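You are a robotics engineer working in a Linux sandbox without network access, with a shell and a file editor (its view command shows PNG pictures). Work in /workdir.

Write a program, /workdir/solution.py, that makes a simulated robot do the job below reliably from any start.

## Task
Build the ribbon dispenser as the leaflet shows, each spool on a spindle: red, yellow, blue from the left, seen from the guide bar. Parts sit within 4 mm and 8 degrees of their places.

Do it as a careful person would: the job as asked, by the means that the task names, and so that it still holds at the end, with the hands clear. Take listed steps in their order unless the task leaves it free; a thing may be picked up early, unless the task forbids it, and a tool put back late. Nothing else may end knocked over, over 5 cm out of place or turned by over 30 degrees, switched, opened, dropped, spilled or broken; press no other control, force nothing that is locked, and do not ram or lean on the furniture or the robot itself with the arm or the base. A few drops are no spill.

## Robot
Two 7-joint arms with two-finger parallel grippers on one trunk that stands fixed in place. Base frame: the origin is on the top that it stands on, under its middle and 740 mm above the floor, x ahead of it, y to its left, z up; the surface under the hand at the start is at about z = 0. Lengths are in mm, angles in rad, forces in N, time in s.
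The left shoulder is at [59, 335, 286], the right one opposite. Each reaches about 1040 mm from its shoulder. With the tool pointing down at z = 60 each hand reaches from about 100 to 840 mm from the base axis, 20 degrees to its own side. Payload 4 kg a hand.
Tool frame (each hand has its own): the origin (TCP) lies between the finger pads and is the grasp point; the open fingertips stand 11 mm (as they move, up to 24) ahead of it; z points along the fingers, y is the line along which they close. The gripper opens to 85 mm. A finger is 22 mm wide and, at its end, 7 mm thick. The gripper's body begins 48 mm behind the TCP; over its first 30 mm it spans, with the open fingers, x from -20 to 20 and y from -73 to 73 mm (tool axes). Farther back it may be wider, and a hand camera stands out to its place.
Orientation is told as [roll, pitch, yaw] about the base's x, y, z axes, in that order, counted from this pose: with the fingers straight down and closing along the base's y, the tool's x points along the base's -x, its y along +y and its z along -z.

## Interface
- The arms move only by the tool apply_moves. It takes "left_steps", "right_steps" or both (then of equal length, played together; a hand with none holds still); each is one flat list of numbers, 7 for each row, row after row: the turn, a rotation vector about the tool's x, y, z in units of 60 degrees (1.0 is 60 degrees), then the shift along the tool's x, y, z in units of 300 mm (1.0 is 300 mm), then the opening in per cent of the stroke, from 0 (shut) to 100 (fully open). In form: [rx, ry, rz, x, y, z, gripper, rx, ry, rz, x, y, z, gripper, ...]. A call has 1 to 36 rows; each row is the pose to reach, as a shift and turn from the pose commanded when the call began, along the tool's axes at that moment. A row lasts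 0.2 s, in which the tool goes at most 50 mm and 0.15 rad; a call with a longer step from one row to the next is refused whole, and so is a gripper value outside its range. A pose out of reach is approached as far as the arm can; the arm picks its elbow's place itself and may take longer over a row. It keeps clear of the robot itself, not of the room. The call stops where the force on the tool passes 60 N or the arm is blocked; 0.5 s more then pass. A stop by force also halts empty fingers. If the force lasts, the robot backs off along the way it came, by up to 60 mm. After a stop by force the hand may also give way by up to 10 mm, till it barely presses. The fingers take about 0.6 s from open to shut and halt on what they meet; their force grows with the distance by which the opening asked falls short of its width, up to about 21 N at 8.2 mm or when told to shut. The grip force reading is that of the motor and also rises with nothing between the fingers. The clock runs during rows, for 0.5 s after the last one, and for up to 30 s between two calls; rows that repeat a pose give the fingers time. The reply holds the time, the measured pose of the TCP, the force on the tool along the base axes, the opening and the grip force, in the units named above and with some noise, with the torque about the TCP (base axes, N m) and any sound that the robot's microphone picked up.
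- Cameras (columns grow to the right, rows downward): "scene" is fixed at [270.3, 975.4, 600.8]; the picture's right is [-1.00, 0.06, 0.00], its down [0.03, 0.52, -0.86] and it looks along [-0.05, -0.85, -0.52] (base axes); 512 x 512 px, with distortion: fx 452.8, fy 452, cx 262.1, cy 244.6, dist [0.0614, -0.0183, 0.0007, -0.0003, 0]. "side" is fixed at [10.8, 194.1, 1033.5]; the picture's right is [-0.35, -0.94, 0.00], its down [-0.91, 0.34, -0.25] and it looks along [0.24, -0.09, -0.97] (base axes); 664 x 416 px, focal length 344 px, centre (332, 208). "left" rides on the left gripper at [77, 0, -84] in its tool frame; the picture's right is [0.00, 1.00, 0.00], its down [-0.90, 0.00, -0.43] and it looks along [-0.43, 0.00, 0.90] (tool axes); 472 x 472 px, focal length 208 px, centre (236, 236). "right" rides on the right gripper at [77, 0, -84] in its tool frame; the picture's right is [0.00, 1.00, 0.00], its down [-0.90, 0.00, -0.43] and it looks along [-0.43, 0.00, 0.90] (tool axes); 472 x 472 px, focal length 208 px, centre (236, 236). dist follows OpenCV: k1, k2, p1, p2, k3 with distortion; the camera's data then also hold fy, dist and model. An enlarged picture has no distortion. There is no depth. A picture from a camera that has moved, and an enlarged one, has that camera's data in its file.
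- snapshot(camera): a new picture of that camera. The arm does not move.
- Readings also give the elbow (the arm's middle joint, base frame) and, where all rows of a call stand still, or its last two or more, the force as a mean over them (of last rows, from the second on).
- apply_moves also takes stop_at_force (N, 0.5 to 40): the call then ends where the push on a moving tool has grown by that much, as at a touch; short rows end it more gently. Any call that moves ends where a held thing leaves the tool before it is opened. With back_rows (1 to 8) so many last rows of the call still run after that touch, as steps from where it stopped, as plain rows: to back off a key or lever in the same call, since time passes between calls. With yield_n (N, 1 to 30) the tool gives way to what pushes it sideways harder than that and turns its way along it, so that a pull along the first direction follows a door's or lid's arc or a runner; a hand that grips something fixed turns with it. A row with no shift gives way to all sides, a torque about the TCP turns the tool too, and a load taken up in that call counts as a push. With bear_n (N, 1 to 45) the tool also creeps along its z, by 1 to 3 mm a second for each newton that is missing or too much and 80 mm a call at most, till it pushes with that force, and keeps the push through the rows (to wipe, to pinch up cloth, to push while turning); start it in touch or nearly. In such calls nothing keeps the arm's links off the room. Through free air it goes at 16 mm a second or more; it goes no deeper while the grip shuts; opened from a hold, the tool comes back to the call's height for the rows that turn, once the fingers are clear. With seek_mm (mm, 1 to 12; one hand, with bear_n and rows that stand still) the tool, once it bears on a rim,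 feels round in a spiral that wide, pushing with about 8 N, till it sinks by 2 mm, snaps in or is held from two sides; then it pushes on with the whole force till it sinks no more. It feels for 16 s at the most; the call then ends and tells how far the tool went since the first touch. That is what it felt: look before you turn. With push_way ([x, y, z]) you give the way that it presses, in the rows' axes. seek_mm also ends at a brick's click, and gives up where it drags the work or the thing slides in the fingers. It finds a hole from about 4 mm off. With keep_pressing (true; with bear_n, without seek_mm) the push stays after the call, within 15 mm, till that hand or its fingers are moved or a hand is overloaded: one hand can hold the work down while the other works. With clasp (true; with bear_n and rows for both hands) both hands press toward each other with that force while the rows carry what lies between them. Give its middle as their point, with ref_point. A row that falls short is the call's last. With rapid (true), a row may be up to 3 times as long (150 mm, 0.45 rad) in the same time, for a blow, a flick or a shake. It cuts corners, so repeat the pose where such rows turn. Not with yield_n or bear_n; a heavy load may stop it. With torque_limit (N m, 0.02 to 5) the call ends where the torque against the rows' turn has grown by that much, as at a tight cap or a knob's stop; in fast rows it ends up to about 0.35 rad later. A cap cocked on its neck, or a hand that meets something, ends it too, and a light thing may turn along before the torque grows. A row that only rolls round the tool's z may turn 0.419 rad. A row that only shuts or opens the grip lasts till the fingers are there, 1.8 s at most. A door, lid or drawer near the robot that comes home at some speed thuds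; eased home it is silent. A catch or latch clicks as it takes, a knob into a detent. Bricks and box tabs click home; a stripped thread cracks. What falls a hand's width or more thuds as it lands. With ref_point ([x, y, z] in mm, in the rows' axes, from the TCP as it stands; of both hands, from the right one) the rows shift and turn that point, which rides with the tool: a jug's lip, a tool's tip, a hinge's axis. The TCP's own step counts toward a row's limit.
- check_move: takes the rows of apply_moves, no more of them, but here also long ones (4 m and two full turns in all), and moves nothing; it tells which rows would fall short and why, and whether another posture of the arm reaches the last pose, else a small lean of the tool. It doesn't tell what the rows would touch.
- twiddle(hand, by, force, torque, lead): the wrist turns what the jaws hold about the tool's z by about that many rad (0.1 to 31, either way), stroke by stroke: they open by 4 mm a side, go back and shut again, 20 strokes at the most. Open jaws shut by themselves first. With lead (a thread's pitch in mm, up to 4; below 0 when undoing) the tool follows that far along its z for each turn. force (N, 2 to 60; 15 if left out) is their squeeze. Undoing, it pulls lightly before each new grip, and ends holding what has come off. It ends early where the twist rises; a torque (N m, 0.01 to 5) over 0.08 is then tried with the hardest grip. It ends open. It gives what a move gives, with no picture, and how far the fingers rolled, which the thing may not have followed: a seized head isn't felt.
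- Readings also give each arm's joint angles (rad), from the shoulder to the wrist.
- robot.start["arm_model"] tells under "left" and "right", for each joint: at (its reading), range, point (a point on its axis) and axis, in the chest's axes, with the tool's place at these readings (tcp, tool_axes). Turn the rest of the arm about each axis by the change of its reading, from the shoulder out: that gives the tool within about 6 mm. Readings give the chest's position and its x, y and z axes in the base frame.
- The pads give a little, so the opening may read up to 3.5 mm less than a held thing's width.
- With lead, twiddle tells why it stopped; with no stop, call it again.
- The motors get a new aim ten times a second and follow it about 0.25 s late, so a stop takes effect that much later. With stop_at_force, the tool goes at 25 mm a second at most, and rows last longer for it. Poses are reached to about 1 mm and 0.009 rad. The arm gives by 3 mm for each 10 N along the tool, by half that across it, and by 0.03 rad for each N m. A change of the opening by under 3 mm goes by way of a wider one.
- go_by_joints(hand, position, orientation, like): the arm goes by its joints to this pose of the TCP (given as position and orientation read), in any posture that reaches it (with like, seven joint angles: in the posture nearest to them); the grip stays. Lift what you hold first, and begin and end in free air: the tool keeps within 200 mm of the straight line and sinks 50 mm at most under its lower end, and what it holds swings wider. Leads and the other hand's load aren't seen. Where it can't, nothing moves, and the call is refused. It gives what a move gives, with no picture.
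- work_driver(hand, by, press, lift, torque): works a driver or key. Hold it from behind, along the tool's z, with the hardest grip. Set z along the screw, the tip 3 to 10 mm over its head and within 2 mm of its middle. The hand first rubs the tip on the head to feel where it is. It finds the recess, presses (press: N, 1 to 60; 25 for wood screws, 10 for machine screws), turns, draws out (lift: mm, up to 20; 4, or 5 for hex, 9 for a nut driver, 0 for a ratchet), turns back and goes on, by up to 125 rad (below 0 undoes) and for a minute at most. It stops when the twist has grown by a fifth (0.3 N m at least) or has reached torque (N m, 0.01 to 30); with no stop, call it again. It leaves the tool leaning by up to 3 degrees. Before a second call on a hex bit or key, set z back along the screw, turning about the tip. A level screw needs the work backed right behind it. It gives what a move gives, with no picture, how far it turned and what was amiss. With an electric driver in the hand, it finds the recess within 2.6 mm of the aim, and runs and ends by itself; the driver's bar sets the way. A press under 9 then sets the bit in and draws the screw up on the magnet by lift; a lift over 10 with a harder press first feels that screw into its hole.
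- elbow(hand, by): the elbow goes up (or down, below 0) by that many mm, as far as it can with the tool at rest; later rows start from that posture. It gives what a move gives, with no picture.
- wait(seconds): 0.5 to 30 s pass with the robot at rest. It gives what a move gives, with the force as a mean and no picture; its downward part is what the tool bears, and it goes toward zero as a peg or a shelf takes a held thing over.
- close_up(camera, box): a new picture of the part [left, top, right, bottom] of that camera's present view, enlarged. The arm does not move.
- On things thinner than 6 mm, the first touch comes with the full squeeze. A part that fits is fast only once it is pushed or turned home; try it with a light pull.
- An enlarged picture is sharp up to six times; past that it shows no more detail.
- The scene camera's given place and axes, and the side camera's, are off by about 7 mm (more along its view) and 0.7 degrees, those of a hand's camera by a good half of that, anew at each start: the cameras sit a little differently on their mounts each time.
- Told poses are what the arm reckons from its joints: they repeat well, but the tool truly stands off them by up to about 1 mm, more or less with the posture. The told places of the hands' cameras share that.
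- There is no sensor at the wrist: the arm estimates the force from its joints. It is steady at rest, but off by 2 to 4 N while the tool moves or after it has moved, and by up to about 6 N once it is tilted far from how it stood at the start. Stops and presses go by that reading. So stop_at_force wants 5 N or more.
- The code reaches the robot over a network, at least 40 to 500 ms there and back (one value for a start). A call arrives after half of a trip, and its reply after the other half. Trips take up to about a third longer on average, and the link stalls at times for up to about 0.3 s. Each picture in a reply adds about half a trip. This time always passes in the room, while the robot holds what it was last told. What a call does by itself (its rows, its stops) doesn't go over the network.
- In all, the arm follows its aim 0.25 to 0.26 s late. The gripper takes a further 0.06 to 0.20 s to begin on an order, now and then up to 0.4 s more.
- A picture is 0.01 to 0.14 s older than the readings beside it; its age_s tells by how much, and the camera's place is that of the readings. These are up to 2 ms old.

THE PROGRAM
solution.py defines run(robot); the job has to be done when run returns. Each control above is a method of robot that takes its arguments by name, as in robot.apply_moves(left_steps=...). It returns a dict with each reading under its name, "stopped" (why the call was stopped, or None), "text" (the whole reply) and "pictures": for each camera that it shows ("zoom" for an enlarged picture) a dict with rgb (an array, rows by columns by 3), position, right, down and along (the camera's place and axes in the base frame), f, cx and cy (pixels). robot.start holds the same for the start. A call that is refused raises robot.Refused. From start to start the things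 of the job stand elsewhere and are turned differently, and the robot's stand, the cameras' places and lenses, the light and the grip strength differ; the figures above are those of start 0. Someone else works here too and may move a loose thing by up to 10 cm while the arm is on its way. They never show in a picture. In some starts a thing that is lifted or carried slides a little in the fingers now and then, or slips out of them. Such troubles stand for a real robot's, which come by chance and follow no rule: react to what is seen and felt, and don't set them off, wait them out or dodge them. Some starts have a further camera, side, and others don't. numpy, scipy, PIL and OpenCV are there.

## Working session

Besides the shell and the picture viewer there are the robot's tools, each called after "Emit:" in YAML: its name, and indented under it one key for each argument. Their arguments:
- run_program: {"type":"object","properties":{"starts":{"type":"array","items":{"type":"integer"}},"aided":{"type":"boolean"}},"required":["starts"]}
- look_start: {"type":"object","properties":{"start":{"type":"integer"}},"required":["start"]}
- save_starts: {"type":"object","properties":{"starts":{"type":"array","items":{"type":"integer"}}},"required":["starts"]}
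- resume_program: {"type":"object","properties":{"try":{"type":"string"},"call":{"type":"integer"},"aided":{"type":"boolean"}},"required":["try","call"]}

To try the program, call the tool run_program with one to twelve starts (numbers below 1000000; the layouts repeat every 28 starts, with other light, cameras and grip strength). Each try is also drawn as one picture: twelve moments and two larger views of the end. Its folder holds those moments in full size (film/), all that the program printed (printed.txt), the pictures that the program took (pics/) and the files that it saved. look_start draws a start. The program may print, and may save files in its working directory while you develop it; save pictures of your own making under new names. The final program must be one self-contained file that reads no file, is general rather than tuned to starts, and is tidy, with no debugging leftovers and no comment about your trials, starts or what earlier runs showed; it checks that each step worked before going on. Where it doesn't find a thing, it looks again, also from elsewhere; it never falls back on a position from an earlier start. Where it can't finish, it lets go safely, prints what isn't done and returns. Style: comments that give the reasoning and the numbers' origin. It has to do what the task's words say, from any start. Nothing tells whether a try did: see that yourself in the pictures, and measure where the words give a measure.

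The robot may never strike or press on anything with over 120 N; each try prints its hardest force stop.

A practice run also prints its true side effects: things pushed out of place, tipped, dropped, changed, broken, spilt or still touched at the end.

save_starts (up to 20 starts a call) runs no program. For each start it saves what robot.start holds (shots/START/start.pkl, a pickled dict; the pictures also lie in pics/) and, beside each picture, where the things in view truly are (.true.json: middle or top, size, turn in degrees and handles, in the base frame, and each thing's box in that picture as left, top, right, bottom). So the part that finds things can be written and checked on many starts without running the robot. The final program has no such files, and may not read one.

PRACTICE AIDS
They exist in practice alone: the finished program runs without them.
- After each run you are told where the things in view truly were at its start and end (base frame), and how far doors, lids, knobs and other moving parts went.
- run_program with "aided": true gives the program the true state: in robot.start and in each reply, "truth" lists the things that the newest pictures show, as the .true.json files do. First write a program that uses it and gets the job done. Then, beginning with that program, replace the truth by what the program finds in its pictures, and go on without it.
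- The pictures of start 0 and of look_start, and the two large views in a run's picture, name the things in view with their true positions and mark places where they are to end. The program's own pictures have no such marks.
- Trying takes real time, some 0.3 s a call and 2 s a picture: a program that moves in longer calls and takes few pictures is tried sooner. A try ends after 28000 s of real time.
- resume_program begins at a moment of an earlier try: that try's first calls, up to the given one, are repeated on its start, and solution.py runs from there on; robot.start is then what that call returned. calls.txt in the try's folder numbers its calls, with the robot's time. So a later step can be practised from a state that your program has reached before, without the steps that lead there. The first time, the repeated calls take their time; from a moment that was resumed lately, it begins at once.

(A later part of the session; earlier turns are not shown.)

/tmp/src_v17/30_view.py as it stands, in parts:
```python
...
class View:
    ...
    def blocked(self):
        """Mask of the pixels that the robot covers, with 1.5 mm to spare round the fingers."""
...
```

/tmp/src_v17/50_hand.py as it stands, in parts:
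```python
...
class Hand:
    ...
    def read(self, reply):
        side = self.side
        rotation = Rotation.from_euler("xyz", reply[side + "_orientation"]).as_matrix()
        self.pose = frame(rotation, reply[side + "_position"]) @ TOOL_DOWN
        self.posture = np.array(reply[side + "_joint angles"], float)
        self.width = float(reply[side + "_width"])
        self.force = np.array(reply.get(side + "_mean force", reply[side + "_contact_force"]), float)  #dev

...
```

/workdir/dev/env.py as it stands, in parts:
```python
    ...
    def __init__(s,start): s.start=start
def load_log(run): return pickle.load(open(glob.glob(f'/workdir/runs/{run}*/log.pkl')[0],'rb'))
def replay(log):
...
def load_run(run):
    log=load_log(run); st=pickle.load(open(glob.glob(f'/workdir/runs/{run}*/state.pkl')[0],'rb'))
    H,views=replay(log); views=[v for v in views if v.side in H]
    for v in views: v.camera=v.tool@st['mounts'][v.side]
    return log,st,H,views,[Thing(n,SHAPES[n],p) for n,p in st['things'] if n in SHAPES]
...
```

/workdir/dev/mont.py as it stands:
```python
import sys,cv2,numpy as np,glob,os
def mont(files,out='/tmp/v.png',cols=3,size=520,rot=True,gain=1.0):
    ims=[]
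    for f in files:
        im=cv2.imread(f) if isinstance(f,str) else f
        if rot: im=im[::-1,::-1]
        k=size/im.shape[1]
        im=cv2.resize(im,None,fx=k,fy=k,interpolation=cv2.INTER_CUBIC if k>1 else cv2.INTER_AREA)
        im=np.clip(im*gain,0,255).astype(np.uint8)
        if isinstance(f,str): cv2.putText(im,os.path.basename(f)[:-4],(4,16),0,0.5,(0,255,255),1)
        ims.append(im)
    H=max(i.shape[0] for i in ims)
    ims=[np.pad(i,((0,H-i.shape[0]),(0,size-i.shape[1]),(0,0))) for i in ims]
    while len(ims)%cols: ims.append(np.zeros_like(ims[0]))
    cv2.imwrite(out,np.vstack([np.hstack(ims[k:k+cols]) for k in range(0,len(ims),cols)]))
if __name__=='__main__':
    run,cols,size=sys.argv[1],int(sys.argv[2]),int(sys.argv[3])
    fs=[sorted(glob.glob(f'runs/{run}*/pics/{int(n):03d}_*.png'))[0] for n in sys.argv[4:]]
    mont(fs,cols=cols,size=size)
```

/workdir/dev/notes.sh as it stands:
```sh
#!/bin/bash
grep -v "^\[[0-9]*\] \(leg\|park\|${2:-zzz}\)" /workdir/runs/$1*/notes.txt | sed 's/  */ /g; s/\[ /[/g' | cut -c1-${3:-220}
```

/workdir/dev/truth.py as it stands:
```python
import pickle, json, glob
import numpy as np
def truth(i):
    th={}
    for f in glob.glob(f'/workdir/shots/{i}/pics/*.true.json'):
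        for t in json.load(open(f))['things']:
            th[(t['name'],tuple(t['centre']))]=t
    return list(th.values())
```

Emit:
run_program:
  starts: [1,2,4,5,12,14,17,20,25]

```text
start 1: the program ran to its end; ended at 959 s after 431 calls; force stops 0; side effects: none; picture: runs/017_start1/film.png
truly, at the start (base frame, mm): dispenser base middle [256.0, 277.0, 11.0], turned 116.0 degrees; dispenser cheek middle [124.0, 48.0, 37.0], turned -96.0 degrees; dispenser cheek middle [96.0, -51.0, 37.0], turned 66.0 degrees; dispenser cheek middle [248.0, -74.0, 37.0], turned -88.0 degrees; dispenser cheek middle [138.0, -119.0, 37.0], turned -111.0 degrees; spool spindle middle [345.0, -62.0, 20.0], turned -165.0 degrees; red ribbon spool middle [304.0, 474.0, 38.0], turned -175.0 degrees; spool spindle middle [387.0, -50.0, 20.0], turned 16.0 degrees; yellow ribbon spool middle [392.0, 482.0, 38.0], turned -175.0 degrees; spool spindle middle [432.0, -39.0, 20.0], turned -164.0 degrees; blue ribbon spool middle [216.0, 467.0, 38.0], turned -175.0 degrees; guide bar middle [424.0, 282.0, 10.0], turned -92.0 degrees; spindle rest middle [388.0, -50.0, 10.0], turned -75.0 degrees; spool rest middle [302.0, 474.0, 8.0], turned -85.0 degrees; leaflet middle [578.0, 255.0, 133.0], turned -91.0 degrees; ribbon carton middle [610.0, 650.0, 40.0], turned -87.0 degrees
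truly, at the end (base frame, mm): dispenser base middle [256.0, 274.0, 11.0], turned 117.0 degrees; dispenser cheek middle [267.0, 253.0, 47.0], turned 117.0 degrees; dispenser cheek middle [246.0, 296.0, 47.0], turned 117.0 degrees; dispenser cheek middle [224.0, 338.0, 47.0], turned 117.0 degrees; dispenser cheek middle [289.0, 210.0, 47.0], turned 117.0 degrees; spool spindle middle [224.0, 312.0, 68.0], turned -153.0 degrees; red ribbon spool middle [268.0, 225.0, 67.0], turned 27.0 degrees; spool spindle middle [245.0, 268.0, 68.0], turned -153.0 degrees; yellow ribbon spool middle [246.0, 267.0, 67.0], turned -153.0 degrees; spool spindle middle [267.0, 226.0, 68.0], turned 27.0 degrees; blue ribbon spool middle [224.0, 312.0, 67.0], turned -153.0 degrees; guide bar middle [284.0, 288.0, 52.0], turned 117.0 degrees; spool rest middle [302.0, 474.0, 8.0], turned -85.0 degrees; leaflet middle [578.0, 255.0, 133.0], turned -91.0 degrees; spindle rest middle [387.0, -50.0, 10.0], turned -75.0 degrees
Trouble: the cheek has slid in the fingers.
Trouble: drawing back: the cheek has left the fingers.
Trouble: the spindle has slid in the fingers.
Trouble: the bar is not where it should be.
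The dispenser is built.
real s 825 cpu 70

start 2: the program ran to its end; ended at 2719 s after 1099 calls; force stops 0; side effects: none; picture: runs/017_start2/film.png
truly, at the start (base frame, mm): dispenser base middle [191.0, -174.0, 11.0], turned 17.0 degrees; dispenser cheek middle [350.0, -380.0, 37.0], turned -46.0 degrees; dispenser cheek middle [399.0, -399.0, 37.0], turned 147.0 degrees; dispenser cheek middle [568.0, -338.0, 37.0], turned -69.0 degrees; dispenser cheek middle [516.0, -448.0, 37.0], turned -27.0 degrees; spool spindle middle [474.0, -230.0, 20.0], turned -169.0 degrees; red ribbon spool middle [96.0, -48.0, 38.0], turned -131.0 degrees; spool spindle middle [517.0, -222.0, 20.0], turned 12.0 degrees; yellow ribbon spool middle [154.0, 18.0, 38.0], turned -131.0 degrees; spool spindle middle [563.0, -213.0, 20.0], turned -168.0 degrees; blue ribbon spool middle [38.0, -114.0, 38.0], turned -131.0 degrees; guide bar middle [435.0, -164.0, 10.0], turned 46.0 degrees; leaflet middle [558.0, 58.0, 133.0], turned -43.0 degrees; spindle rest middle [518.0, -222.0, 10.0], turned -79.0 degrees
truly, at the end (base frame, mm): dispenser base middle [191.0, -174.0, 11.0], turned 17.0 degrees; dispenser cheek middle [122.0, -195.0, 47.0], turned 17.0 degrees; dispenser cheek middle [260.0, -154.0, 47.0], turned 17.0 degrees; dispenser cheek middle [214.0, -167.0, 47.0], turned 17.0 degrees; dispenser cheek middle [168.0, -181.0, 47.0], turned 17.0 degrees; spool spindle middle [473.0, -229.0, 20.0], turned -169.0 degrees; red ribbon spool middle [96.0, -48.0, 38.0], turned -131.0 degrees; spool spindle middle [517.0, -221.0, 20.0], turned 10.0 degrees; yellow ribbon spool middle [154.0, 18.0, 38.0], turned -131.0 degrees; spool spindle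 middle [561.0, -209.0, 20.0], turned -170.0 degrees; blue ribbon spool middle [38.0, -114.0, 38.0], turned -131.0 degrees; guide bar middle [435.0, -164.0, 10.0], turned 46.0 degrees; spindle rest middle [517.0, -220.0, 10.0], turned -79.0 degrees; leaflet middle [558.0, 58.0, 133.0], turned -43.0 degrees; bow carton middle [877.0, -226.0, 55.0], turned -53.0 degrees
Trouble: the cheek has slid in the fingers.
Trouble: the red spool is not where it should be.
Trouble: the red spool is not where it should be.
Trouble: the red spool is not where it should be.
Trouble: the red spool is not where it should be.
Trouble: the red spool is not where it should be.
Trouble: the spindle does not sit in the fingers as it should.
Trouble: the spindle does not sit in the fingers as it should.
Trouble: the spindle is not where it should be.
Trouble: the red spool is not where it should be.
Trouble: the spindle does not sit in the fingers as it should.
Trouble: the red spool is not where it should be.
Trouble: the spindle does not sit in the fingers as it should.
Trouble: the red spool is not where it should be.
Trouble: the red spool is not where it should be.
Trouble: the red spool is not where it should be.
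Trouble: the spindle has slid in the fingers.
Trouble: the spindle is not where it should be.
Trouble: the red spool is not where it should be.
Trouble: the spindle does not sit in the fingers as it should.
Trouble: the red spool is not where it should be.
Trouble: the red spool is not where it should be.
Trouble: the red spool is not where it should be.
Trouble: the spindle does not sit in the fingers as it should.
Trouble: the spindle is not where it should be.
Trouble: the red spool is not where it should be.
Trouble: the spindle does not sit in the fingers as it should.
Trouble: the red spool is not where it should be.
Trouble: the red spool is not where it should be.
Trouble: the red spool is not where it should be.
Trouble: the red spool is not where it should be.
Trouble: the red spool is not where it should be.
Trouble: the red spool is not where it should be.
Trouble: the spindle has slid in the fingers.
Trouble: the spindle is not where it should be.
Trouble: the spindle does not sit in the fingers as it should.
Trouble: the spindle is not where it should be.
Trouble: the red spool is not where it should be.
Trouble: the spindle has slid in the fingers.
Trouble: the spindle does not sit in the fingers as it should.
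Not finished, as too much went wrong; not in place: the red spool, the yellow spool, the blue spool, the bar.
real s 3005 cpu 449

start 4: the program ran to its end; ended at 949 s after 457 calls; force stops 0; side effects: none; picture: runs/017_start4/film.png
truly, at the start (base frame, mm): dispenser base middle [237.0, 245.0, 11.0], turned -173.0 degrees; dispenser cheek middle [214.0, -36.0, 37.0], turned -101.0 degrees; dispenser cheek middle [146.0, -92.0, 37.0], turned 114.0 degrees; dispenser cheek middle [281.0, -133.0, 37.0], turned -75.0 degrees; dispenser cheek middle [122.0, -217.0, 37.0], turned -83.0 degrees; spool spindle middle [238.0, 17.0, 20.0], turned -169.0 degrees; red ribbon spool middle [250.0, 395.0, 38.0], turned 167.0 degrees; spool spindle middle [281.0, 26.0, 20.0], turned 12.0 degrees; yellow ribbon spool middle [335.0, 376.0, 38.0], turned 167.0 degrees; spool spindle middle [326.0, 35.0, 20.0], turned -168.0 degrees; blue ribbon spool middle [164.0, 415.0, 38.0], turned 167.0 degrees; guide bar middle [392.0, 97.0, 10.0], turned -101.0 degrees; spindle rest middle [281.0, 26.0, 10.0], turned -79.0 degrees; leaflet middle [557.0, 234.0, 133.0], turned -91.0 degrees; spool rest middle [247.0, 396.0, 8.0], turned -103.0 degrees; ribbon carton middle [660.0, 600.0, 40.0], turned -87.0 degrees
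truly, at the end (base frame, mm): dispenser base middle [237.0, 245.0, 11.0], turned -173.0 degrees; dispenser cheek middle [261.0, 248.0, 47.0], turned -173.0 degrees; dispenser cheek middle [213.0, 242.0, 47.0], turned -173.0 degrees; dispenser cheek middle [165.0, 236.0, 47.0], turned -173.0 degrees; dispenser cheek middle [309.0, 254.0, 47.0], turned -173.0 degrees; spool spindle middle [337.0, 386.0, 37.0], turned 168.0 degrees; red ribbon spool middle [285.0, 239.0, 67.0], turned -83.0 degrees; spool spindle middle [239.0, 233.0, 68.0], turned -83.0 degrees; yellow ribbon spool middle [239.0, 233.0, 67.0], turned 97.0 degrees; spool spindle middle [286.0, 239.0, 68.0], turned -83.0 degrees; blue ribbon spool middle [334.0, 376.0, 37.0], turned -13.0 degrees; guide bar middle [392.0, 97.0, 10.0], turned -101.0 degrees; spindle rest middle [281.0, 26.0, 10.0], turned -79.0 degrees
Trouble: drawing back: the cheek has left the fingers.
Trouble: the cheek has slid in the fingers.
Trouble: the spindle has shifted in the blue spool.
Trouble: the spindle is not where it should be.
Not finished, as the spindle is nowhere to be seen; not in place: the blue spool, the bar.
real s 917 cpu 117

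start 5: the program ran to its end; ended at 1422 s after 669 calls; force stops 0; side effects: none; picture: runs/017_start5/film.png
truly, at the start (base frame, mm): dispenser base middle [181.0, 239.0, 11.0], turned -132.0 degrees; dispenser cheek middle [79.0, 118.0, 37.0], turned -133.0 degrees; dispenser cheek middle [33.0, 99.0, 37.0], turned 59.0 degrees; dispenser cheek middle [92.0, -126.0, 37.0], turned -159.0 degrees; dispenser cheek middle [18.0, -155.0, 37.0], turned -117.0 degrees; spool spindle middle [133.0, -58.0, 20.0], turned 171.0 degrees; red ribbon spool middle [432.0, 322.0, 38.0], turned 156.0 degrees; spool spindle middle [176.0, -65.0, 20.0], turned -8.0 degrees; yellow ribbon spool middle [512.0, 287.0, 38.0], turned 156.0 degrees; spool spindle middle [222.0, -72.0, 20.0], turned 172.0 degrees; blue ribbon spool middle [351.0, 358.0, 38.0], turned 156.0 degrees; guide bar middle [322.0, 42.0, 10.0], turned 66.0 degrees; leaflet middle [526.0, -95.0, 133.0], turned -134.0 degrees; spindle rest middle [177.0, -65.0, 10.0], turned -99.0 degrees; spool rest middle [430.0, 323.0, 8.0], turned -114.0 degrees
truly, at the end (base frame, mm): dispenser base middle [181.0, 239.0, 11.0], turned -132.0 degrees; dispenser cheek middle [132.0, 186.0, 47.0], turned 48.0 degrees; dispenser cheek middle [229.0, 293.0, 47.0], turned 48.0 degrees; dispenser cheek middle [197.0, 257.0, 47.0], turned 48.0 degrees; dispenser cheek middle [164.0, 222.0, 47.0], turned 48.0 degrees; spool spindle middle [204.0, 284.0, 68.0], turned 138.0 degrees; red ribbon spool middle [138.0, 212.0, 67.0], turned 138.0 degrees; spool spindle middle [139.0, 212.0, 68.0], turned 138.0 degrees; yellow ribbon spool middle [171.0, 248.0, 67.0], turned 138.0 degrees; spool spindle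 middle [171.0, 248.0, 68.0], turned 138.0 degrees; blue ribbon spool middle [203.0, 283.0, 67.0], turned 138.0 degrees; guide bar middle [204.0, 219.0, 52.0], turned 48.0 degrees; spool rest middle [430.0, 323.0, 8.0], turned -114.0 degrees; spindle rest middle [177.0, -65.0, 10.0], turned -99.0 degrees
Trouble: the right arm on its way: the cheek has left the fingers.
Trouble: the cheek has slid in the fingers.
Trouble: the cheek has left the fingers.
Trouble: the spindle has slid in the fingers.
Trouble: the blue spool is not where it should be.
Trouble: the spindle has slid in the fingers.
Trouble: the blue spool is not where it should be.
Trouble: the blue spool is not where it should be.
Trouble: the blue spool is not where it should be.
Trouble: the spindle has slid in the fingers.
Trouble: the spindle is not where it should be.
Trouble: the bar is not where it should be.
The dispenser is built.
real s 1429 cpu 137

start 12: the program ran to its end; ended at 678 s after 385 calls; force stops 0; side effects: none; picture: runs/017_start12/film.png
truly, at the start (base frame, mm): dispenser base middle [180.0, 127.0, 11.0], turned 39.0 degrees; dispenser cheek middle [179.0, -89.0, 37.0], turned -75.0 degrees; dispenser cheek middle [288.0, -135.0, 37.0], turned 97.0 degrees; dispenser cheek middle [174.0, -179.0, 37.0], turned -67.0 degrees; dispenser cheek middle [198.0, -297.0, 37.0], turned -128.0 degrees; spool spindle middle [377.0, -167.0, 20.0], turned 159.0 degrees; red ribbon spool middle [248.0, 311.0, 38.0], turned -172.0 degrees; spool spindle middle [418.0, -183.0, 20.0], turned -20.0 degrees; yellow ribbon spool middle [335.0, 323.0, 38.0], turned -172.0 degrees; spool spindle middle [461.0, -199.0, 20.0], turned 160.0 degrees; blue ribbon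 spool middle [160.0, 299.0, 38.0], turned -172.0 degrees; guide bar middle [408.0, -5.0, 10.0], turned 128.0 degrees; ribbon carton middle [660.0, 500.0, 40.0], turned -87.0 degrees; spindle rest middle [419.0, -183.0, 10.0], turned -111.0 degrees; leaflet middle [631.0, 138.0, 133.0], turned -88.0 degrees; spool rest middle [245.0, 311.0, 8.0], turned -82.0 degrees
truly, at the end (base frame, mm): dispenser base middle [180.0, 127.0, 11.0], turned 39.0 degrees; dispenser cheek middle [198.0, 142.0, 47.0], turned -141.0 degrees; dispenser cheek middle [236.0, 172.0, 47.0], turned -141.0 degrees; dispenser cheek middle [123.0, 82.0, 47.0], turned -141.0 degrees; dispenser cheek middle [161.0, 112.0, 47.0], turned -141.0 degrees; spool spindle middle [150.0, 87.0, 68.0], turned 129.0 degrees; red ribbon spool middle [224.0, 147.0, 67.0], turned 129.0 degrees; spool spindle middle [188.0, 118.0, 68.0], turned -51.0 degrees; yellow ribbon spool middle [188.0, 118.0, 67.0], turned -51.0 degrees; spool spindle middle [225.0, 147.0, 68.0], turned -51.0 degrees; blue ribbon spool middle [150.0, 87.0, 67.0], turned 129.0 degrees; guide bar middle [160.0, 151.0, 52.0], turned 39.0 degrees; spool rest middle [245.0, 311.0, 8.0], turned -82.0 degrees; spindle rest middle [417.0, -182.0, 10.0], turned -111.0 degrees
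Trouble: the spindle has shifted in the blue spool.
The dispenser is built.
real s 628 cpu 60

start 14: the program ran to its end; ended at 869 s after 422 calls; force stops 0; side effects: none; picture: runs/017_start14/film.png
truly, at the start (base frame, mm): dispenser base middle [138.0, 155.0, 11.0], turned 153.0 degrees; dispenser cheek middle [107.0, 24.0, 37.0], turned -108.0 degrees; dispenser cheek middle [256.0, -37.0, 37.0], turned 113.0 degrees; dispenser cheek middle [240.0, -93.0, 37.0], turned -77.0 degrees; dispenser cheek middle [139.0, -89.0, 37.0], turned -109.0 degrees; spool spindle middle [350.0, 3.0, 20.0], turned 146.0 degrees; red ribbon spool middle [179.0, 442.0, 38.0], turned 175.0 degrees; spool spindle middle [386.0, -21.0, 20.0], turned -32.0 degrees; yellow ribbon spool middle [267.0, 434.0, 38.0], turned 175.0 degrees; spool spindle middle [425.0, -46.0, 20.0], turned 148.0 degrees; blue ribbon spool middle [92.0, 450.0, 38.0], turned 175.0 degrees; guide bar middle [293.0, 318.0, 10.0], turned 6.0 degrees; spindle rest middle [387.0, -21.0, 10.0], turned -123.0 degrees; leaflet middle [587.0, 174.0, 133.0], turned -92.0 degrees; ribbon carton middle [610.0, 650.0, 40.0], turned -87.0 degrees; spool rest middle [177.0, 442.0, 8.0], turned -95.0 degrees
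truly, at the end (base frame, mm): dispenser base middle [138.0, 155.0, 11.0], turned 153.0 degrees; dispenser cheek middle [160.0, 145.0, 47.0], turned 153.0 degrees; dispenser cheek middle [203.0, 122.0, 47.0], turned 153.0 degrees; dispenser cheek middle [117.0, 166.0, 47.0], turned 153.0 degrees; dispenser cheek middle [74.0, 188.0, 47.0], turned 153.0 degrees; spool spindle middle [90.0, 167.0, 68.0], turned 63.0 degrees; red ribbon spool middle [175.0, 123.0, 67.0], turned -117.0 degrees; spool spindle middle [133.0, 145.0, 68.0], turned -117.0 degrees; yellow ribbon spool middle [133.0, 145.0, 67.0], turned -117.0 degrees; spool spindle middle [175.0, 123.0, 68.0], turned 63.0 degrees; blue ribbon spool middle [90.0, 167.0, 67.0], turned -117.0 degrees; guide bar middle [153.0, 183.0, 52.0], turned -27.0 degrees; spool rest middle [177.0, 442.0, 8.0], turned -95.0 degrees; spindle rest middle [386.0, -20.0, 10.0], turned -123.0 degrees
Trouble: the cheek does not go into its place.
Trouble: the cheek has slid in the fingers.
The dispenser is built.
real s 780 cpu 95

start 17: the program ran to its end; ended at 818 s after 389 calls; force stops 0; side effects: none; picture: runs/017_start17/film.png
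truly, at the start (base frame, mm): dispenser base middle [223.0, 233.0, 11.0], turned -28.0 degrees; dispenser cheek middle [180.0, 89.0, 37.0], turned -114.0 degrees; dispenser cheek middle [150.0, 35.0, 37.0], turned 66.0 degrees; dispenser cheek middle [100.0, 8.0, 37.0], turned -147.0 degrees; dispenser cheek middle [109.0, -142.0, 37.0], turned -106.0 degrees; spool spindle middle [240.0, 25.0, 20.0], turned 145.0 degrees; red ribbon spool middle [363.0, 355.0, 38.0], turned 156.0 degrees; spool spindle middle [276.0, 0.0, 20.0], turned -34.0 degrees; yellow ribbon spool middle [443.0, 319.0, 38.0], turned 156.0 degrees; spool spindle middle [314.0, -26.0, 20.0], turned 146.0 degrees; blue ribbon spool middle [282.0, 391.0, 38.0], turned 156.0 degrees; guide bar middle [388.0, 93.0, 10.0], turned -127.0 degrees; leaflet middle [560.0, 12.0, 133.0], turned -138.0 degrees; spindle rest middle [277.0, 0.0, 10.0], turned -125.0 degrees; spool rest middle [361.0, 356.0, 8.0], turned -114.0 degrees
truly, at the end (base frame, mm): dispenser base middle [222.0, 232.0, 11.0], turned -28.0 degrees; dispenser cheek middle [201.0, 243.0, 47.0], turned 152.0 degrees; dispenser cheek middle [243.0, 221.0, 47.0], turned 152.0 degrees; dispenser cheek middle [286.0, 199.0, 47.0], turned 152.0 degrees; dispenser cheek middle [158.0, 266.0, 47.0], turned 152.0 degrees; spool spindle middle [174.0, 244.0, 68.0], turned 62.0 degrees; red ribbon spool middle [258.0, 200.0, 67.0], turned 63.0 degrees; spool spindle middle [216.0, 221.0, 68.0], turned 62.0 degrees; yellow ribbon spool middle [216.0, 220.0, 67.0], turned 62.0 degrees; spool spindle middle [258.0, 199.0, 68.0], turned 63.0 degrees; blue ribbon spool middle [174.0, 244.0, 67.0], turned 61.0 degrees; guide bar middle [236.0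, 259.0, 52.0], turned 152.0 degrees; spool rest middle [361.0, 355.0, 8.0], turned -114.0 degrees; spindle rest middle [277.0, 0.0, 10.0], turned -125.0 degrees; leaflet middle [560.0, 12.0, 133.0], turned -138.0 degrees
Trouble: the cheek has slid in the fingers.
Trouble: the spindle has shifted in the yellow spool.
The dispenser is built.
real s 891 cpu 125

start 20: the program ran to its end; ended at 2723 s after 1197 calls; force stops 0; side effects: none; picture: runs/017_start20/film.png
truly, at the start (base frame, mm): dispenser base middle [104.0, 146.0, 11.0], turned 89.0 degrees; dispenser cheek middle [288.0, 100.0, 37.0], turned -67.0 degrees; dispenser cheek middle [113.0, -47.0, 37.0], turned 97.0 degrees; dispenser cheek middle [306.0, -77.0, 37.0], turned -108.0 degrees; dispenser cheek middle [160.0, -147.0, 37.0], turned -121.0 degrees; spool spindle middle [298.0, -2.0, 20.0], turned -154.0 degrees; red ribbon spool middle [270.0, 453.0, 38.0], turned 147.0 degrees; spool spindle middle [337.0, 17.0, 20.0], turned 28.0 degrees; yellow ribbon spool middle [344.0, 406.0, 38.0], turned 147.0 degrees; spool spindle middle [378.0, 38.0, 20.0], turned -153.0 degrees; blue ribbon spool middle [195.0, 501.0, 38.0], turned 147.0 degrees; guide bar middle [311.0, 248.0, 10.0], turned -140.0 degrees; ribbon carton middle [610.0, 650.0, 40.0], turned -87.0 degrees; spindle rest middle [337.0, 17.0, 10.0], turned -64.0 degrees; leaflet middle [574.0, 204.0, 133.0], turned -93.0 degrees; spool rest middle [268.0, 454.0, 8.0], turned -123.0 degrees
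truly, at the end (base frame, mm): dispenser base middle [104.0, 146.0, 11.0], turned 89.0 degrees; dispenser cheek middle [105.0, 170.0, 47.0], turned -91.0 degrees; dispenser cheek middle [104.0, 122.0, 47.0], turned -91.0 degrees; dispenser cheek middle [106.0, 218.0, 47.0], turned -91.0 degrees; dispenser cheek middle [103.0, 74.0, 47.0], turned -91.0 degrees; spool spindle middle [297.0, -2.0, 20.0], turned -153.0 degrees; red ribbon spool middle [270.0, 453.0, 38.0], turned 147.0 degrees; spool spindle middle [338.0, 17.0, 20.0], turned 26.0 degrees; yellow ribbon spool middle [344.0, 406.0, 38.0], turned 147.0 degrees; spool spindle middle [378.0, 39.0, 20.0], turned 27.0 degrees; blue ribbon spool middle [195.0, 501.0, 38.0], turned 147.0 degrees; guide bar middle [311.0, 248.0, 10.0], turned -140.0 degrees; spindle rest middle [337.0, 19.0, 10.0], turned -63.0 degrees; leaflet middle [574.0, 204.0, 133.0], turned -93.0 degrees; bow carton middle [610.0, -230.0, 55.0], turned -98.0 degrees
Trouble: the red spool is not where it should be.
Trouble: the red spool is not where it should be.
Trouble: the spindle has slid in the fingers.
Trouble: the red spool is not where it should be.
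Trouble: the red spool is not where it should be.
Trouble: the red spool is not where it should be.
Trouble: the red spool is not where it should be.
Trouble: the red spool is not where it should be.
Trouble: the red spool is not where it should be.
Trouble: the spindle is not where it should be.
Trouble: the red spool is not where it should be.
Trouble: the spindle has slid in the fingers.
Trouble: the red spool is not where it should be.
Trouble: the red spool is not where it should be.
Trouble: the spindle has slid in the fingers.
Trouble: the red spool is not where it should be.
Trouble: the red spool is not where it should be.
Trouble: the red spool is not where it should be.
Trouble: the red spool is not where it should be.
Trouble: the red spool is not where it should be.
Trouble: the red spool is not where it should be.
Trouble: the red spool is not where it should be.
Trouble: the red spool is not where it should be.
Trouble: the red spool is not where it should be.
Trouble: the red spool is not where it should be.
Trouble: the spindle has slid in the fingers.
Trouble: the red spool is not where it should be.
Trouble: the red spool is not where it should be.
Trouble: the red spool is not where it should be.
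Trouble: the spindle has slid in the fingers.
Trouble: the red spool is not where it should be.
Trouble: the red spool is not where it should be.
Trouble: the red spool is not where it should be.
Trouble: the red spool is not where it should be.
Trouble: the red spool is not where it should be.
Trouble: the spindle has slid in the fingers.
Trouble: the spindle has slid in the fingers.
Trouble: the spindle is not where it should be.
Trouble: the spindle has slid in the fingers.
Trouble: the red spool is not where it should be.
Trouble: the red spool is not where it should be.
Not finished, as too much went wrong; not in place: the red spool, the yellow spool, the blue spool, the bar.
real s 2991 cpu 318

start 25: the program ran to its end; ended at 764 s after 356 calls; force stops 0; side effects: none; picture: runs/017_start25/film.png
truly, at the start (base frame, mm): dispenser base middle [187.0, 64.0, 11.0], turned 2.0 degrees; dispenser cheek middle [261.0, -130.0, 37.0], turned -91.0 degrees; dispenser cheek middle [281.0, -72.0, 37.0], turned 80.0 degrees; dispenser cheek middle [135.0, -131.0, 37.0], turned -75.0 degrees; dispenser cheek middle [272.0, -341.0, 37.0], turned -124.0 degrees; spool spindle middle [382.0, -176.0, 20.0], turned -167.0 degrees; red ribbon spool middle [254.0, 313.0, 38.0], turned -178.0 degrees; spool spindle middle [425.0, -166.0, 20.0], turned 14.0 degrees; yellow ribbon spool middle [342.0, 317.0, 38.0], turned -178.0 degrees; spool spindle middle [470.0, -156.0, 20.0], turned -166.0 degrees; blue ribbon spool middle [166.0, 310.0, 38.0], turned -178.0 degrees; guide bar middle [391.0, 31.0, 10.0], turned 62.0 degrees; leaflet middle [615.0, -6.0, 133.0], turned -87.0 degrees; spindle rest middle [425.0, -166.0, 10.0], turned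 -77.0 degrees; spool rest middle [252.0, 313.0, 8.0], turned -88.0 degrees; bow carton middle [660.0, -380.0, 55.0], turned -98.0 degrees
truly, at the end (base frame, mm): dispenser base middle [187.0, 64.0, 11.0], turned 2.0 degrees; dispenser cheek middle [211.0, 65.0, 47.0], turned -177.0 degrees; dispenser cheek middle [115.0, 61.0, 47.0], turned -178.0 degrees; dispenser cheek middle [163.0, 63.0, 47.0], turned -178.0 degrees; dispenser cheek middle [259.0, 67.0, 47.0], turned -178.0 degrees; spool spindle middle [235.0, 54.0, 68.0], turned 92.0 degrees; red ribbon spool middle [235.0, 54.0, 67.0], turned 92.0 degrees; spool spindle middle [188.0, 51.0, 68.0], turned -88.0 degrees; yellow ribbon spool middle [188.0, 51.0, 67.0], turned -88.0 degrees; spool spindle middle [140.0, 50.0, 68.0], turned 92.0 degrees; blue ribbon spool middle [140.0, 50.0, 67.0], turned 92.0 degrees; guide bar middle [185.0, 95.0, 52.0], turned -178.0 degrees; spool rest middle [252.0, 313.0, 8.0], turned -88.0 degrees; spindle rest middle [423.0, -166.0, 10.0], turned -78.0 degrees; leaflet middle [615.0, -6.0, 133.0], turned -87.0 degrees
Trouble: the spindle has shifted in the yellow spool.
The dispenser is built.
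real s 667 cpu 58
```

```bash
cd /workdir; grep -n "take spindle" runs/017_start20/notes.txt | head -2; awk '/take spindle/{f=1} f' runs/017_start20/notes.txt | grep -v 'leg\|review\|locate' | sed 's/  */ /g; s/\[ /[/g' | cut -c1-150 | head -50
```

```text
102:[133] take spindle left 0.3 0.02 0.
171:[212] take spindle left 0. 0.01 0.
[133] take spindle left 0.3 0.02 0.
[138] measure spindle 0.91 221 [-0.1 -0.03 -0.09 0.43 0.21 -2.81]
[140] measure spindle 0.9 304 [-0.07 -0.07 0.42 3.52 1.75 0.96]
[142] width 11.7 [0.05 -0.41 0.1 0. -0. 0. ]
[147] load free spindle 0.91 0.92 157 [-0.06 -0. 0.03 0.74 8.27 18.88]
[147] load spindle 0.91 155 [-0.12 -0.05 0.08 0.52 7.8 14.6 ]
[148] measure red spool 1. 185 [0.59 0.37 -0.18 -1.51 0.97 8.65]
[150] load free spindle 0.9 0.9 153 [0.24 0.08 -0.22 0.2 1.34 2.9 ]
[150] load spindle 0.9 154 [0.04 0.04 -0.04 0.05 -0.66 0.05]
[151] measure red spool 1. 10 [0.14 -0.36 -0.23 -0.07 0.05 -1.38]
[151] TROUBLE the red spool is not where it should be
[168] verify red spool 0.54 1920 [268.17 452.36 30.55] [0.06 -0.74 2.47 0.85 -0.54 6.23]
[168] anyhow [0.94 0.94 0.47 0.49 0.36 0.38 0.36 0.37] 2108
[168] verify free 0.94 2108 [268.99 452.23 37.73] [-0. 0.88 0.47]
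[171] load free spindle 0.9 0.9 149 [-0.11 0.17 0.12 0.04 1.3 -3.96]
[171] load spindle 0.9 149 [-0.11 0.17 0.11 0.08 1.34 -3.42]
[172] measure red spool 1. 150 [0.06 0.08 0.21 -0.16 0.11 -0.22]
[174] load free spindle 0.9 0.89 149 [-0.11 0.02 0.07 0.01 -1.64 -0.46]
[174] load spindle 0.9 149 [-0.01 0.02 -0.02 0.01 -0.67 -0.13]
[175] measure red spool 1. 6 [-0.02 0.07 -0.16 -0.04 0.02 0.59]
[175] TROUBLE the red spool is not where it should be
[192] verify red spool 0.46 1827 [268.48 452.9 27.49] [0.42 -0.07 -0.59 0.87 -0.53 19.78]
[192] anyhow [0.92 0.92 0.44 0.45 0.44 0.36 0.35 0.36] 2163
[192] verify free 0.92 2169 [269.07 452.26 38.78] [-0. -0.67 0.75]
[195] load free spindle 0.98 0.98 140 [-0.02 0.18 1.58 -1.07 79.47 -10.54]
[195] load spindle 0.98 139 [-0.12 0.19 1.67 -0.86 78.54 -9.08]
[195] TROUBLE the spindle has slid in the fingers
[203] load free spindle 0.95 0.95 154 [0.19 -0.03 -0.19 -0.19 1.77 -1.23]
[203] load spindle 0.95 154 [0.17 -0.03 -0.16 -0.16 1.58 -1.04]
[203] set down spindle True [296.6 -2.08 19.83] 5.02
[205] load free spindle 0.99 0.98 149 [-0.12 0.02 0.81 -0.13 33.17 -0.99]
[205] load spindle 0.99 149 [-0.13 0.02 0.82 -0.12 33. -0.91]
[212] measure spindle 0.93 223 [-0.08 -0.3 0.23 0.95 0.48 0.3 ]
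[212] take spindle left 0. 0.01 0.
[215] measure spindle 0.94 221 [-0.07 -0.5 0.11 0.69 0.35 1.73]
[217] measure spindle 0.93 308 [0.26 0.3 0.17 3. 1.51 -0.82]
[219] width 11.7 [0.02 -0.04 -0.23 -0. 0. 0. ]
[224] load free spindle 0.86 0.87 156 [-0.54 -0.04 0.3 0.48 1.44 15.8 ]
[224] load spindle 0.86 154 [-0.48 -0.07 0.25 0.34 2.15 12.69]
[225] measure red spool 1. 158 [0.24 0.4 -0.2 -0.71 0.46 -2.46]
[227] load free spindle 0.87 0.86 149 [-0.02 0.08 0.01 0.19 -0.79 2.57]
[227] load spindle 0.87 149 [0.01 0.04 -0.02 0.05 -0.62 0. ]
[228] measure red spool 1. 6 [0.4 0.33 -0.33 -0.07 0.04 -0.07]
[228] TROUBLE the red spool is not where it should be
[245] verify red spool 0.51 1914 [267.92 452.16 30.35] [-0.41 -0.95 2.25 -2.25 1.46 -10.64]
[245] anyhow [0.93 0.49 0.46 0.35 0.37 0.39 0.35 0.32] 2116
[245] verify free 0.93 2116 [268.85 452.16 38.09] [0. 0.76 -0.64]
[248] load free spindle 0.87 0.87 150 [-0.03 0.13 0.04 0.02 1.84 -4.07]
[248] load spindle 0.87 150 [-0.04 0.14 0.05 0.05 1.68 -3.51]
[249] measure red spool 1. 143 [0.3 -0.09 -0.03 -0.02 0.01 -0.79]
```

```bash
cd /workdir; awk '/take spindle/{f=1} f' runs/017_start2/notes.txt | grep -v 'leg\|review\|locate' | sed 's/  */ /g; s/\[ /[/g' | cut -c1-150 | head -24; cat /tmp/show.py
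```

```text
[132] take spindle right 1.11 0.04 0.
[135] measure spindle 0.93 228 [1.02 -0.78 0.1 0.91 0.18 3.68]
[137] measure spindle 0.91 312 [-0.09 -0.3 -0.01 2.5 0.49 0.59]
[139] width 11.7 [0. 0.29 -0.09 -0. -0. -0. ]
[144] load free spindle 1. 0.97 29 [-0.42 0.01 0.47 0. 15.48 -0.26]
[144] load spindle 1. 28 [-0.17 0.02 0.02 0.02 5.48 -0.01]
[145] measure red spool 0.97 501 [0.33 -0.32 0.33 -0.17 -0.19 0.12]
[147] load free spindle 0.95 0.95 151 [-0.28 0.02 0.05 0.02 -11.43 0.23]
[147] load spindle 0.95 152 [0.03 0.02 -0.19 0.02 -7.79 0. ]
[148] measure red spool 1. 7 [0.15 -0.28 -0.02 -0.01 -0.02 0.09]
[148] TROUBLE the red spool is not where it should be
[165] verify red spool 0.42 1905 [95.92 -49.34 28.08] [-0.33 0.64 -0.02 -0.57 -0.62 74.89]
[165] anyhow [0.88 0.88 0.88 0.88 0.88 0.43 0.44 0.36] 2197
[165] verify free 0.88 2193 [96.34 -47.66 38.03] [0. -0.13 -0.99]
[168] load free spindle 1. 1. 28 [-0.04 -0.04 0.42 -0.05 19.67 0.25]
[168] load spindle 1. 27 [-0.02 -0.01 0.18 -0. 7.38 0.06]
[169] measure red spool 0.99 471 [-0.08 0.05 0.32 1.7 1.93 0.96]
[171] load free spindle 0.97 0.96 142 [-0.27 -0.01 0.07 0.02 -9.76 1.3 ]
[171] load spindle 0.97 142 [0.02 -0.01 -0.16 -0. -6.65 0.21]
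[172] measure red spool 1. 5 [0.27 -0.68 -0.1 0.02 0.02 -0.93]
[172] TROUBLE the red spool is not where it should be
[189] verify red spool 0.43 1932 [96.56 -49.16 28.54] [0.08 0.62 0.38 1.76 1.97 -5.73]
[189] anyhow [0.9 0.91 0.9 0.91 0.9 0.45 0.44 0.44] 2232
[189] verify free 0.91 2229 [96.51 -47.68 39.16] [0. 0.47 0.88]
exec(open('/workdir/dev/env.py').read())
import sys
ims=[]
for a in sys.argv[1:]:
    run,idx=a.split(':'); idx=list(map(int,idx.split(',')))
    log=load_log(run); H,views=replay(log)
    for v in views:
        if v.index+1 in idx and v.side in H:
            im=cv2.resize(np.ascontiguousarray(v.rgb[:,:,::-1]),(500,500),interpolation=cv2.INTER_CUBIC); cv2.putText(im,f'{run} {v.index+1}',(5,18),0,0.55,(0,255,255),1); ims.append(im)
while len(ims)%3 and len(ims)>3: ims.append(np.zeros_like(ims[0]))
cv2.imwrite('/tmp/v.png',np.vstack([np.hstack(ims[k:k+3]) for k in range(0,len(ims),3)]))
```

```bash
cd /workdir; python3 /tmp/show.py 017_start20:148,150,151 017_start2:144,145,148
```

```text
(no output)
```

View /tmp/v.png

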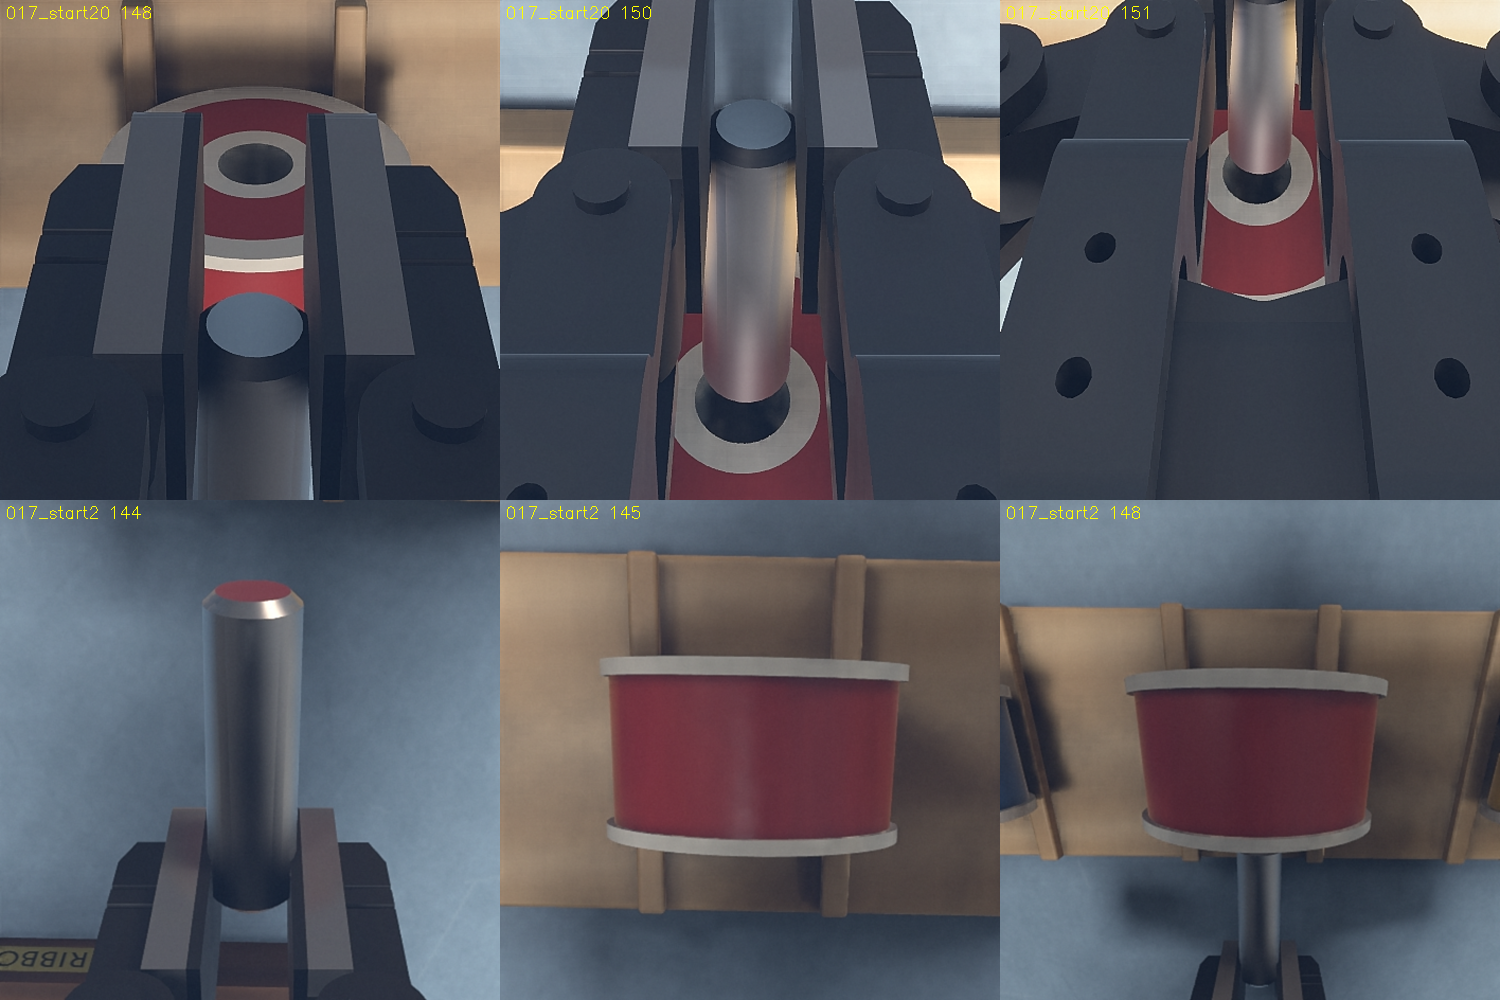

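```bash
cd /workdir; sed -i "s#glob.glob(f'/workdir/runs/{run}\*/log.pkl')\[0\]#sorted(glob.glob(f'/workdir/runs/{run}*/log.pkl'),key=len)[0]#; s#glob.glob(f'/workdir/runs/{run}\*/state.pkl')\[0\]#sorted(glob.glob(f'/workdir/runs/{run}*/state.pkl'),key=len)[0]#" dev/env.py; sed -i 's#/workdir/runs/$1\*/notes.txt#/workdir/runs/$1/notes.txt#' dev/notes.sh
cat > /tmp/show2.py <<'EOF'
exec(open('/workdir/dev/env.py').read())
import sys
ims=[]
for a in sys.argv[1:]:
    run,idx=a.split(':'); idx=list(map(int,idx.split(',')))
    log,st,H,views,things=load_run(run)
    for v in views:
        if v.index+1 in idx:
            im=np.ascontiguousarray(v.rgb[:,:,::-1]).copy()
            cs,_=cv2.findContours(v.blocked.astype(np.uint8),cv2.RETR_LIST,cv2.CHAIN_APPROX_NONE); cv2.drawContours(im,cs,-1,(0,255,0),1)
            im=cv2.resize(im,(420,420),interpolation=cv2.INTER_AREA); cv2.putText(im,f'{run} {v.index+1}',(5,18),0,0.55,(0,255,255),1); ims.append(im)
while len(ims)%3 and len(ims)>3: ims.append(np.zeros_like(ims[0]))
cv2.imwrite('/tmp/v.png',np.vstack([np.hstack(ims[k:k+3]) for k in range(0,len(ims),3)]))
EOF
python3 /tmp/show2.py 017_start20:148,150,151 017_start2:144,145,148
```

```text
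(no output)
```

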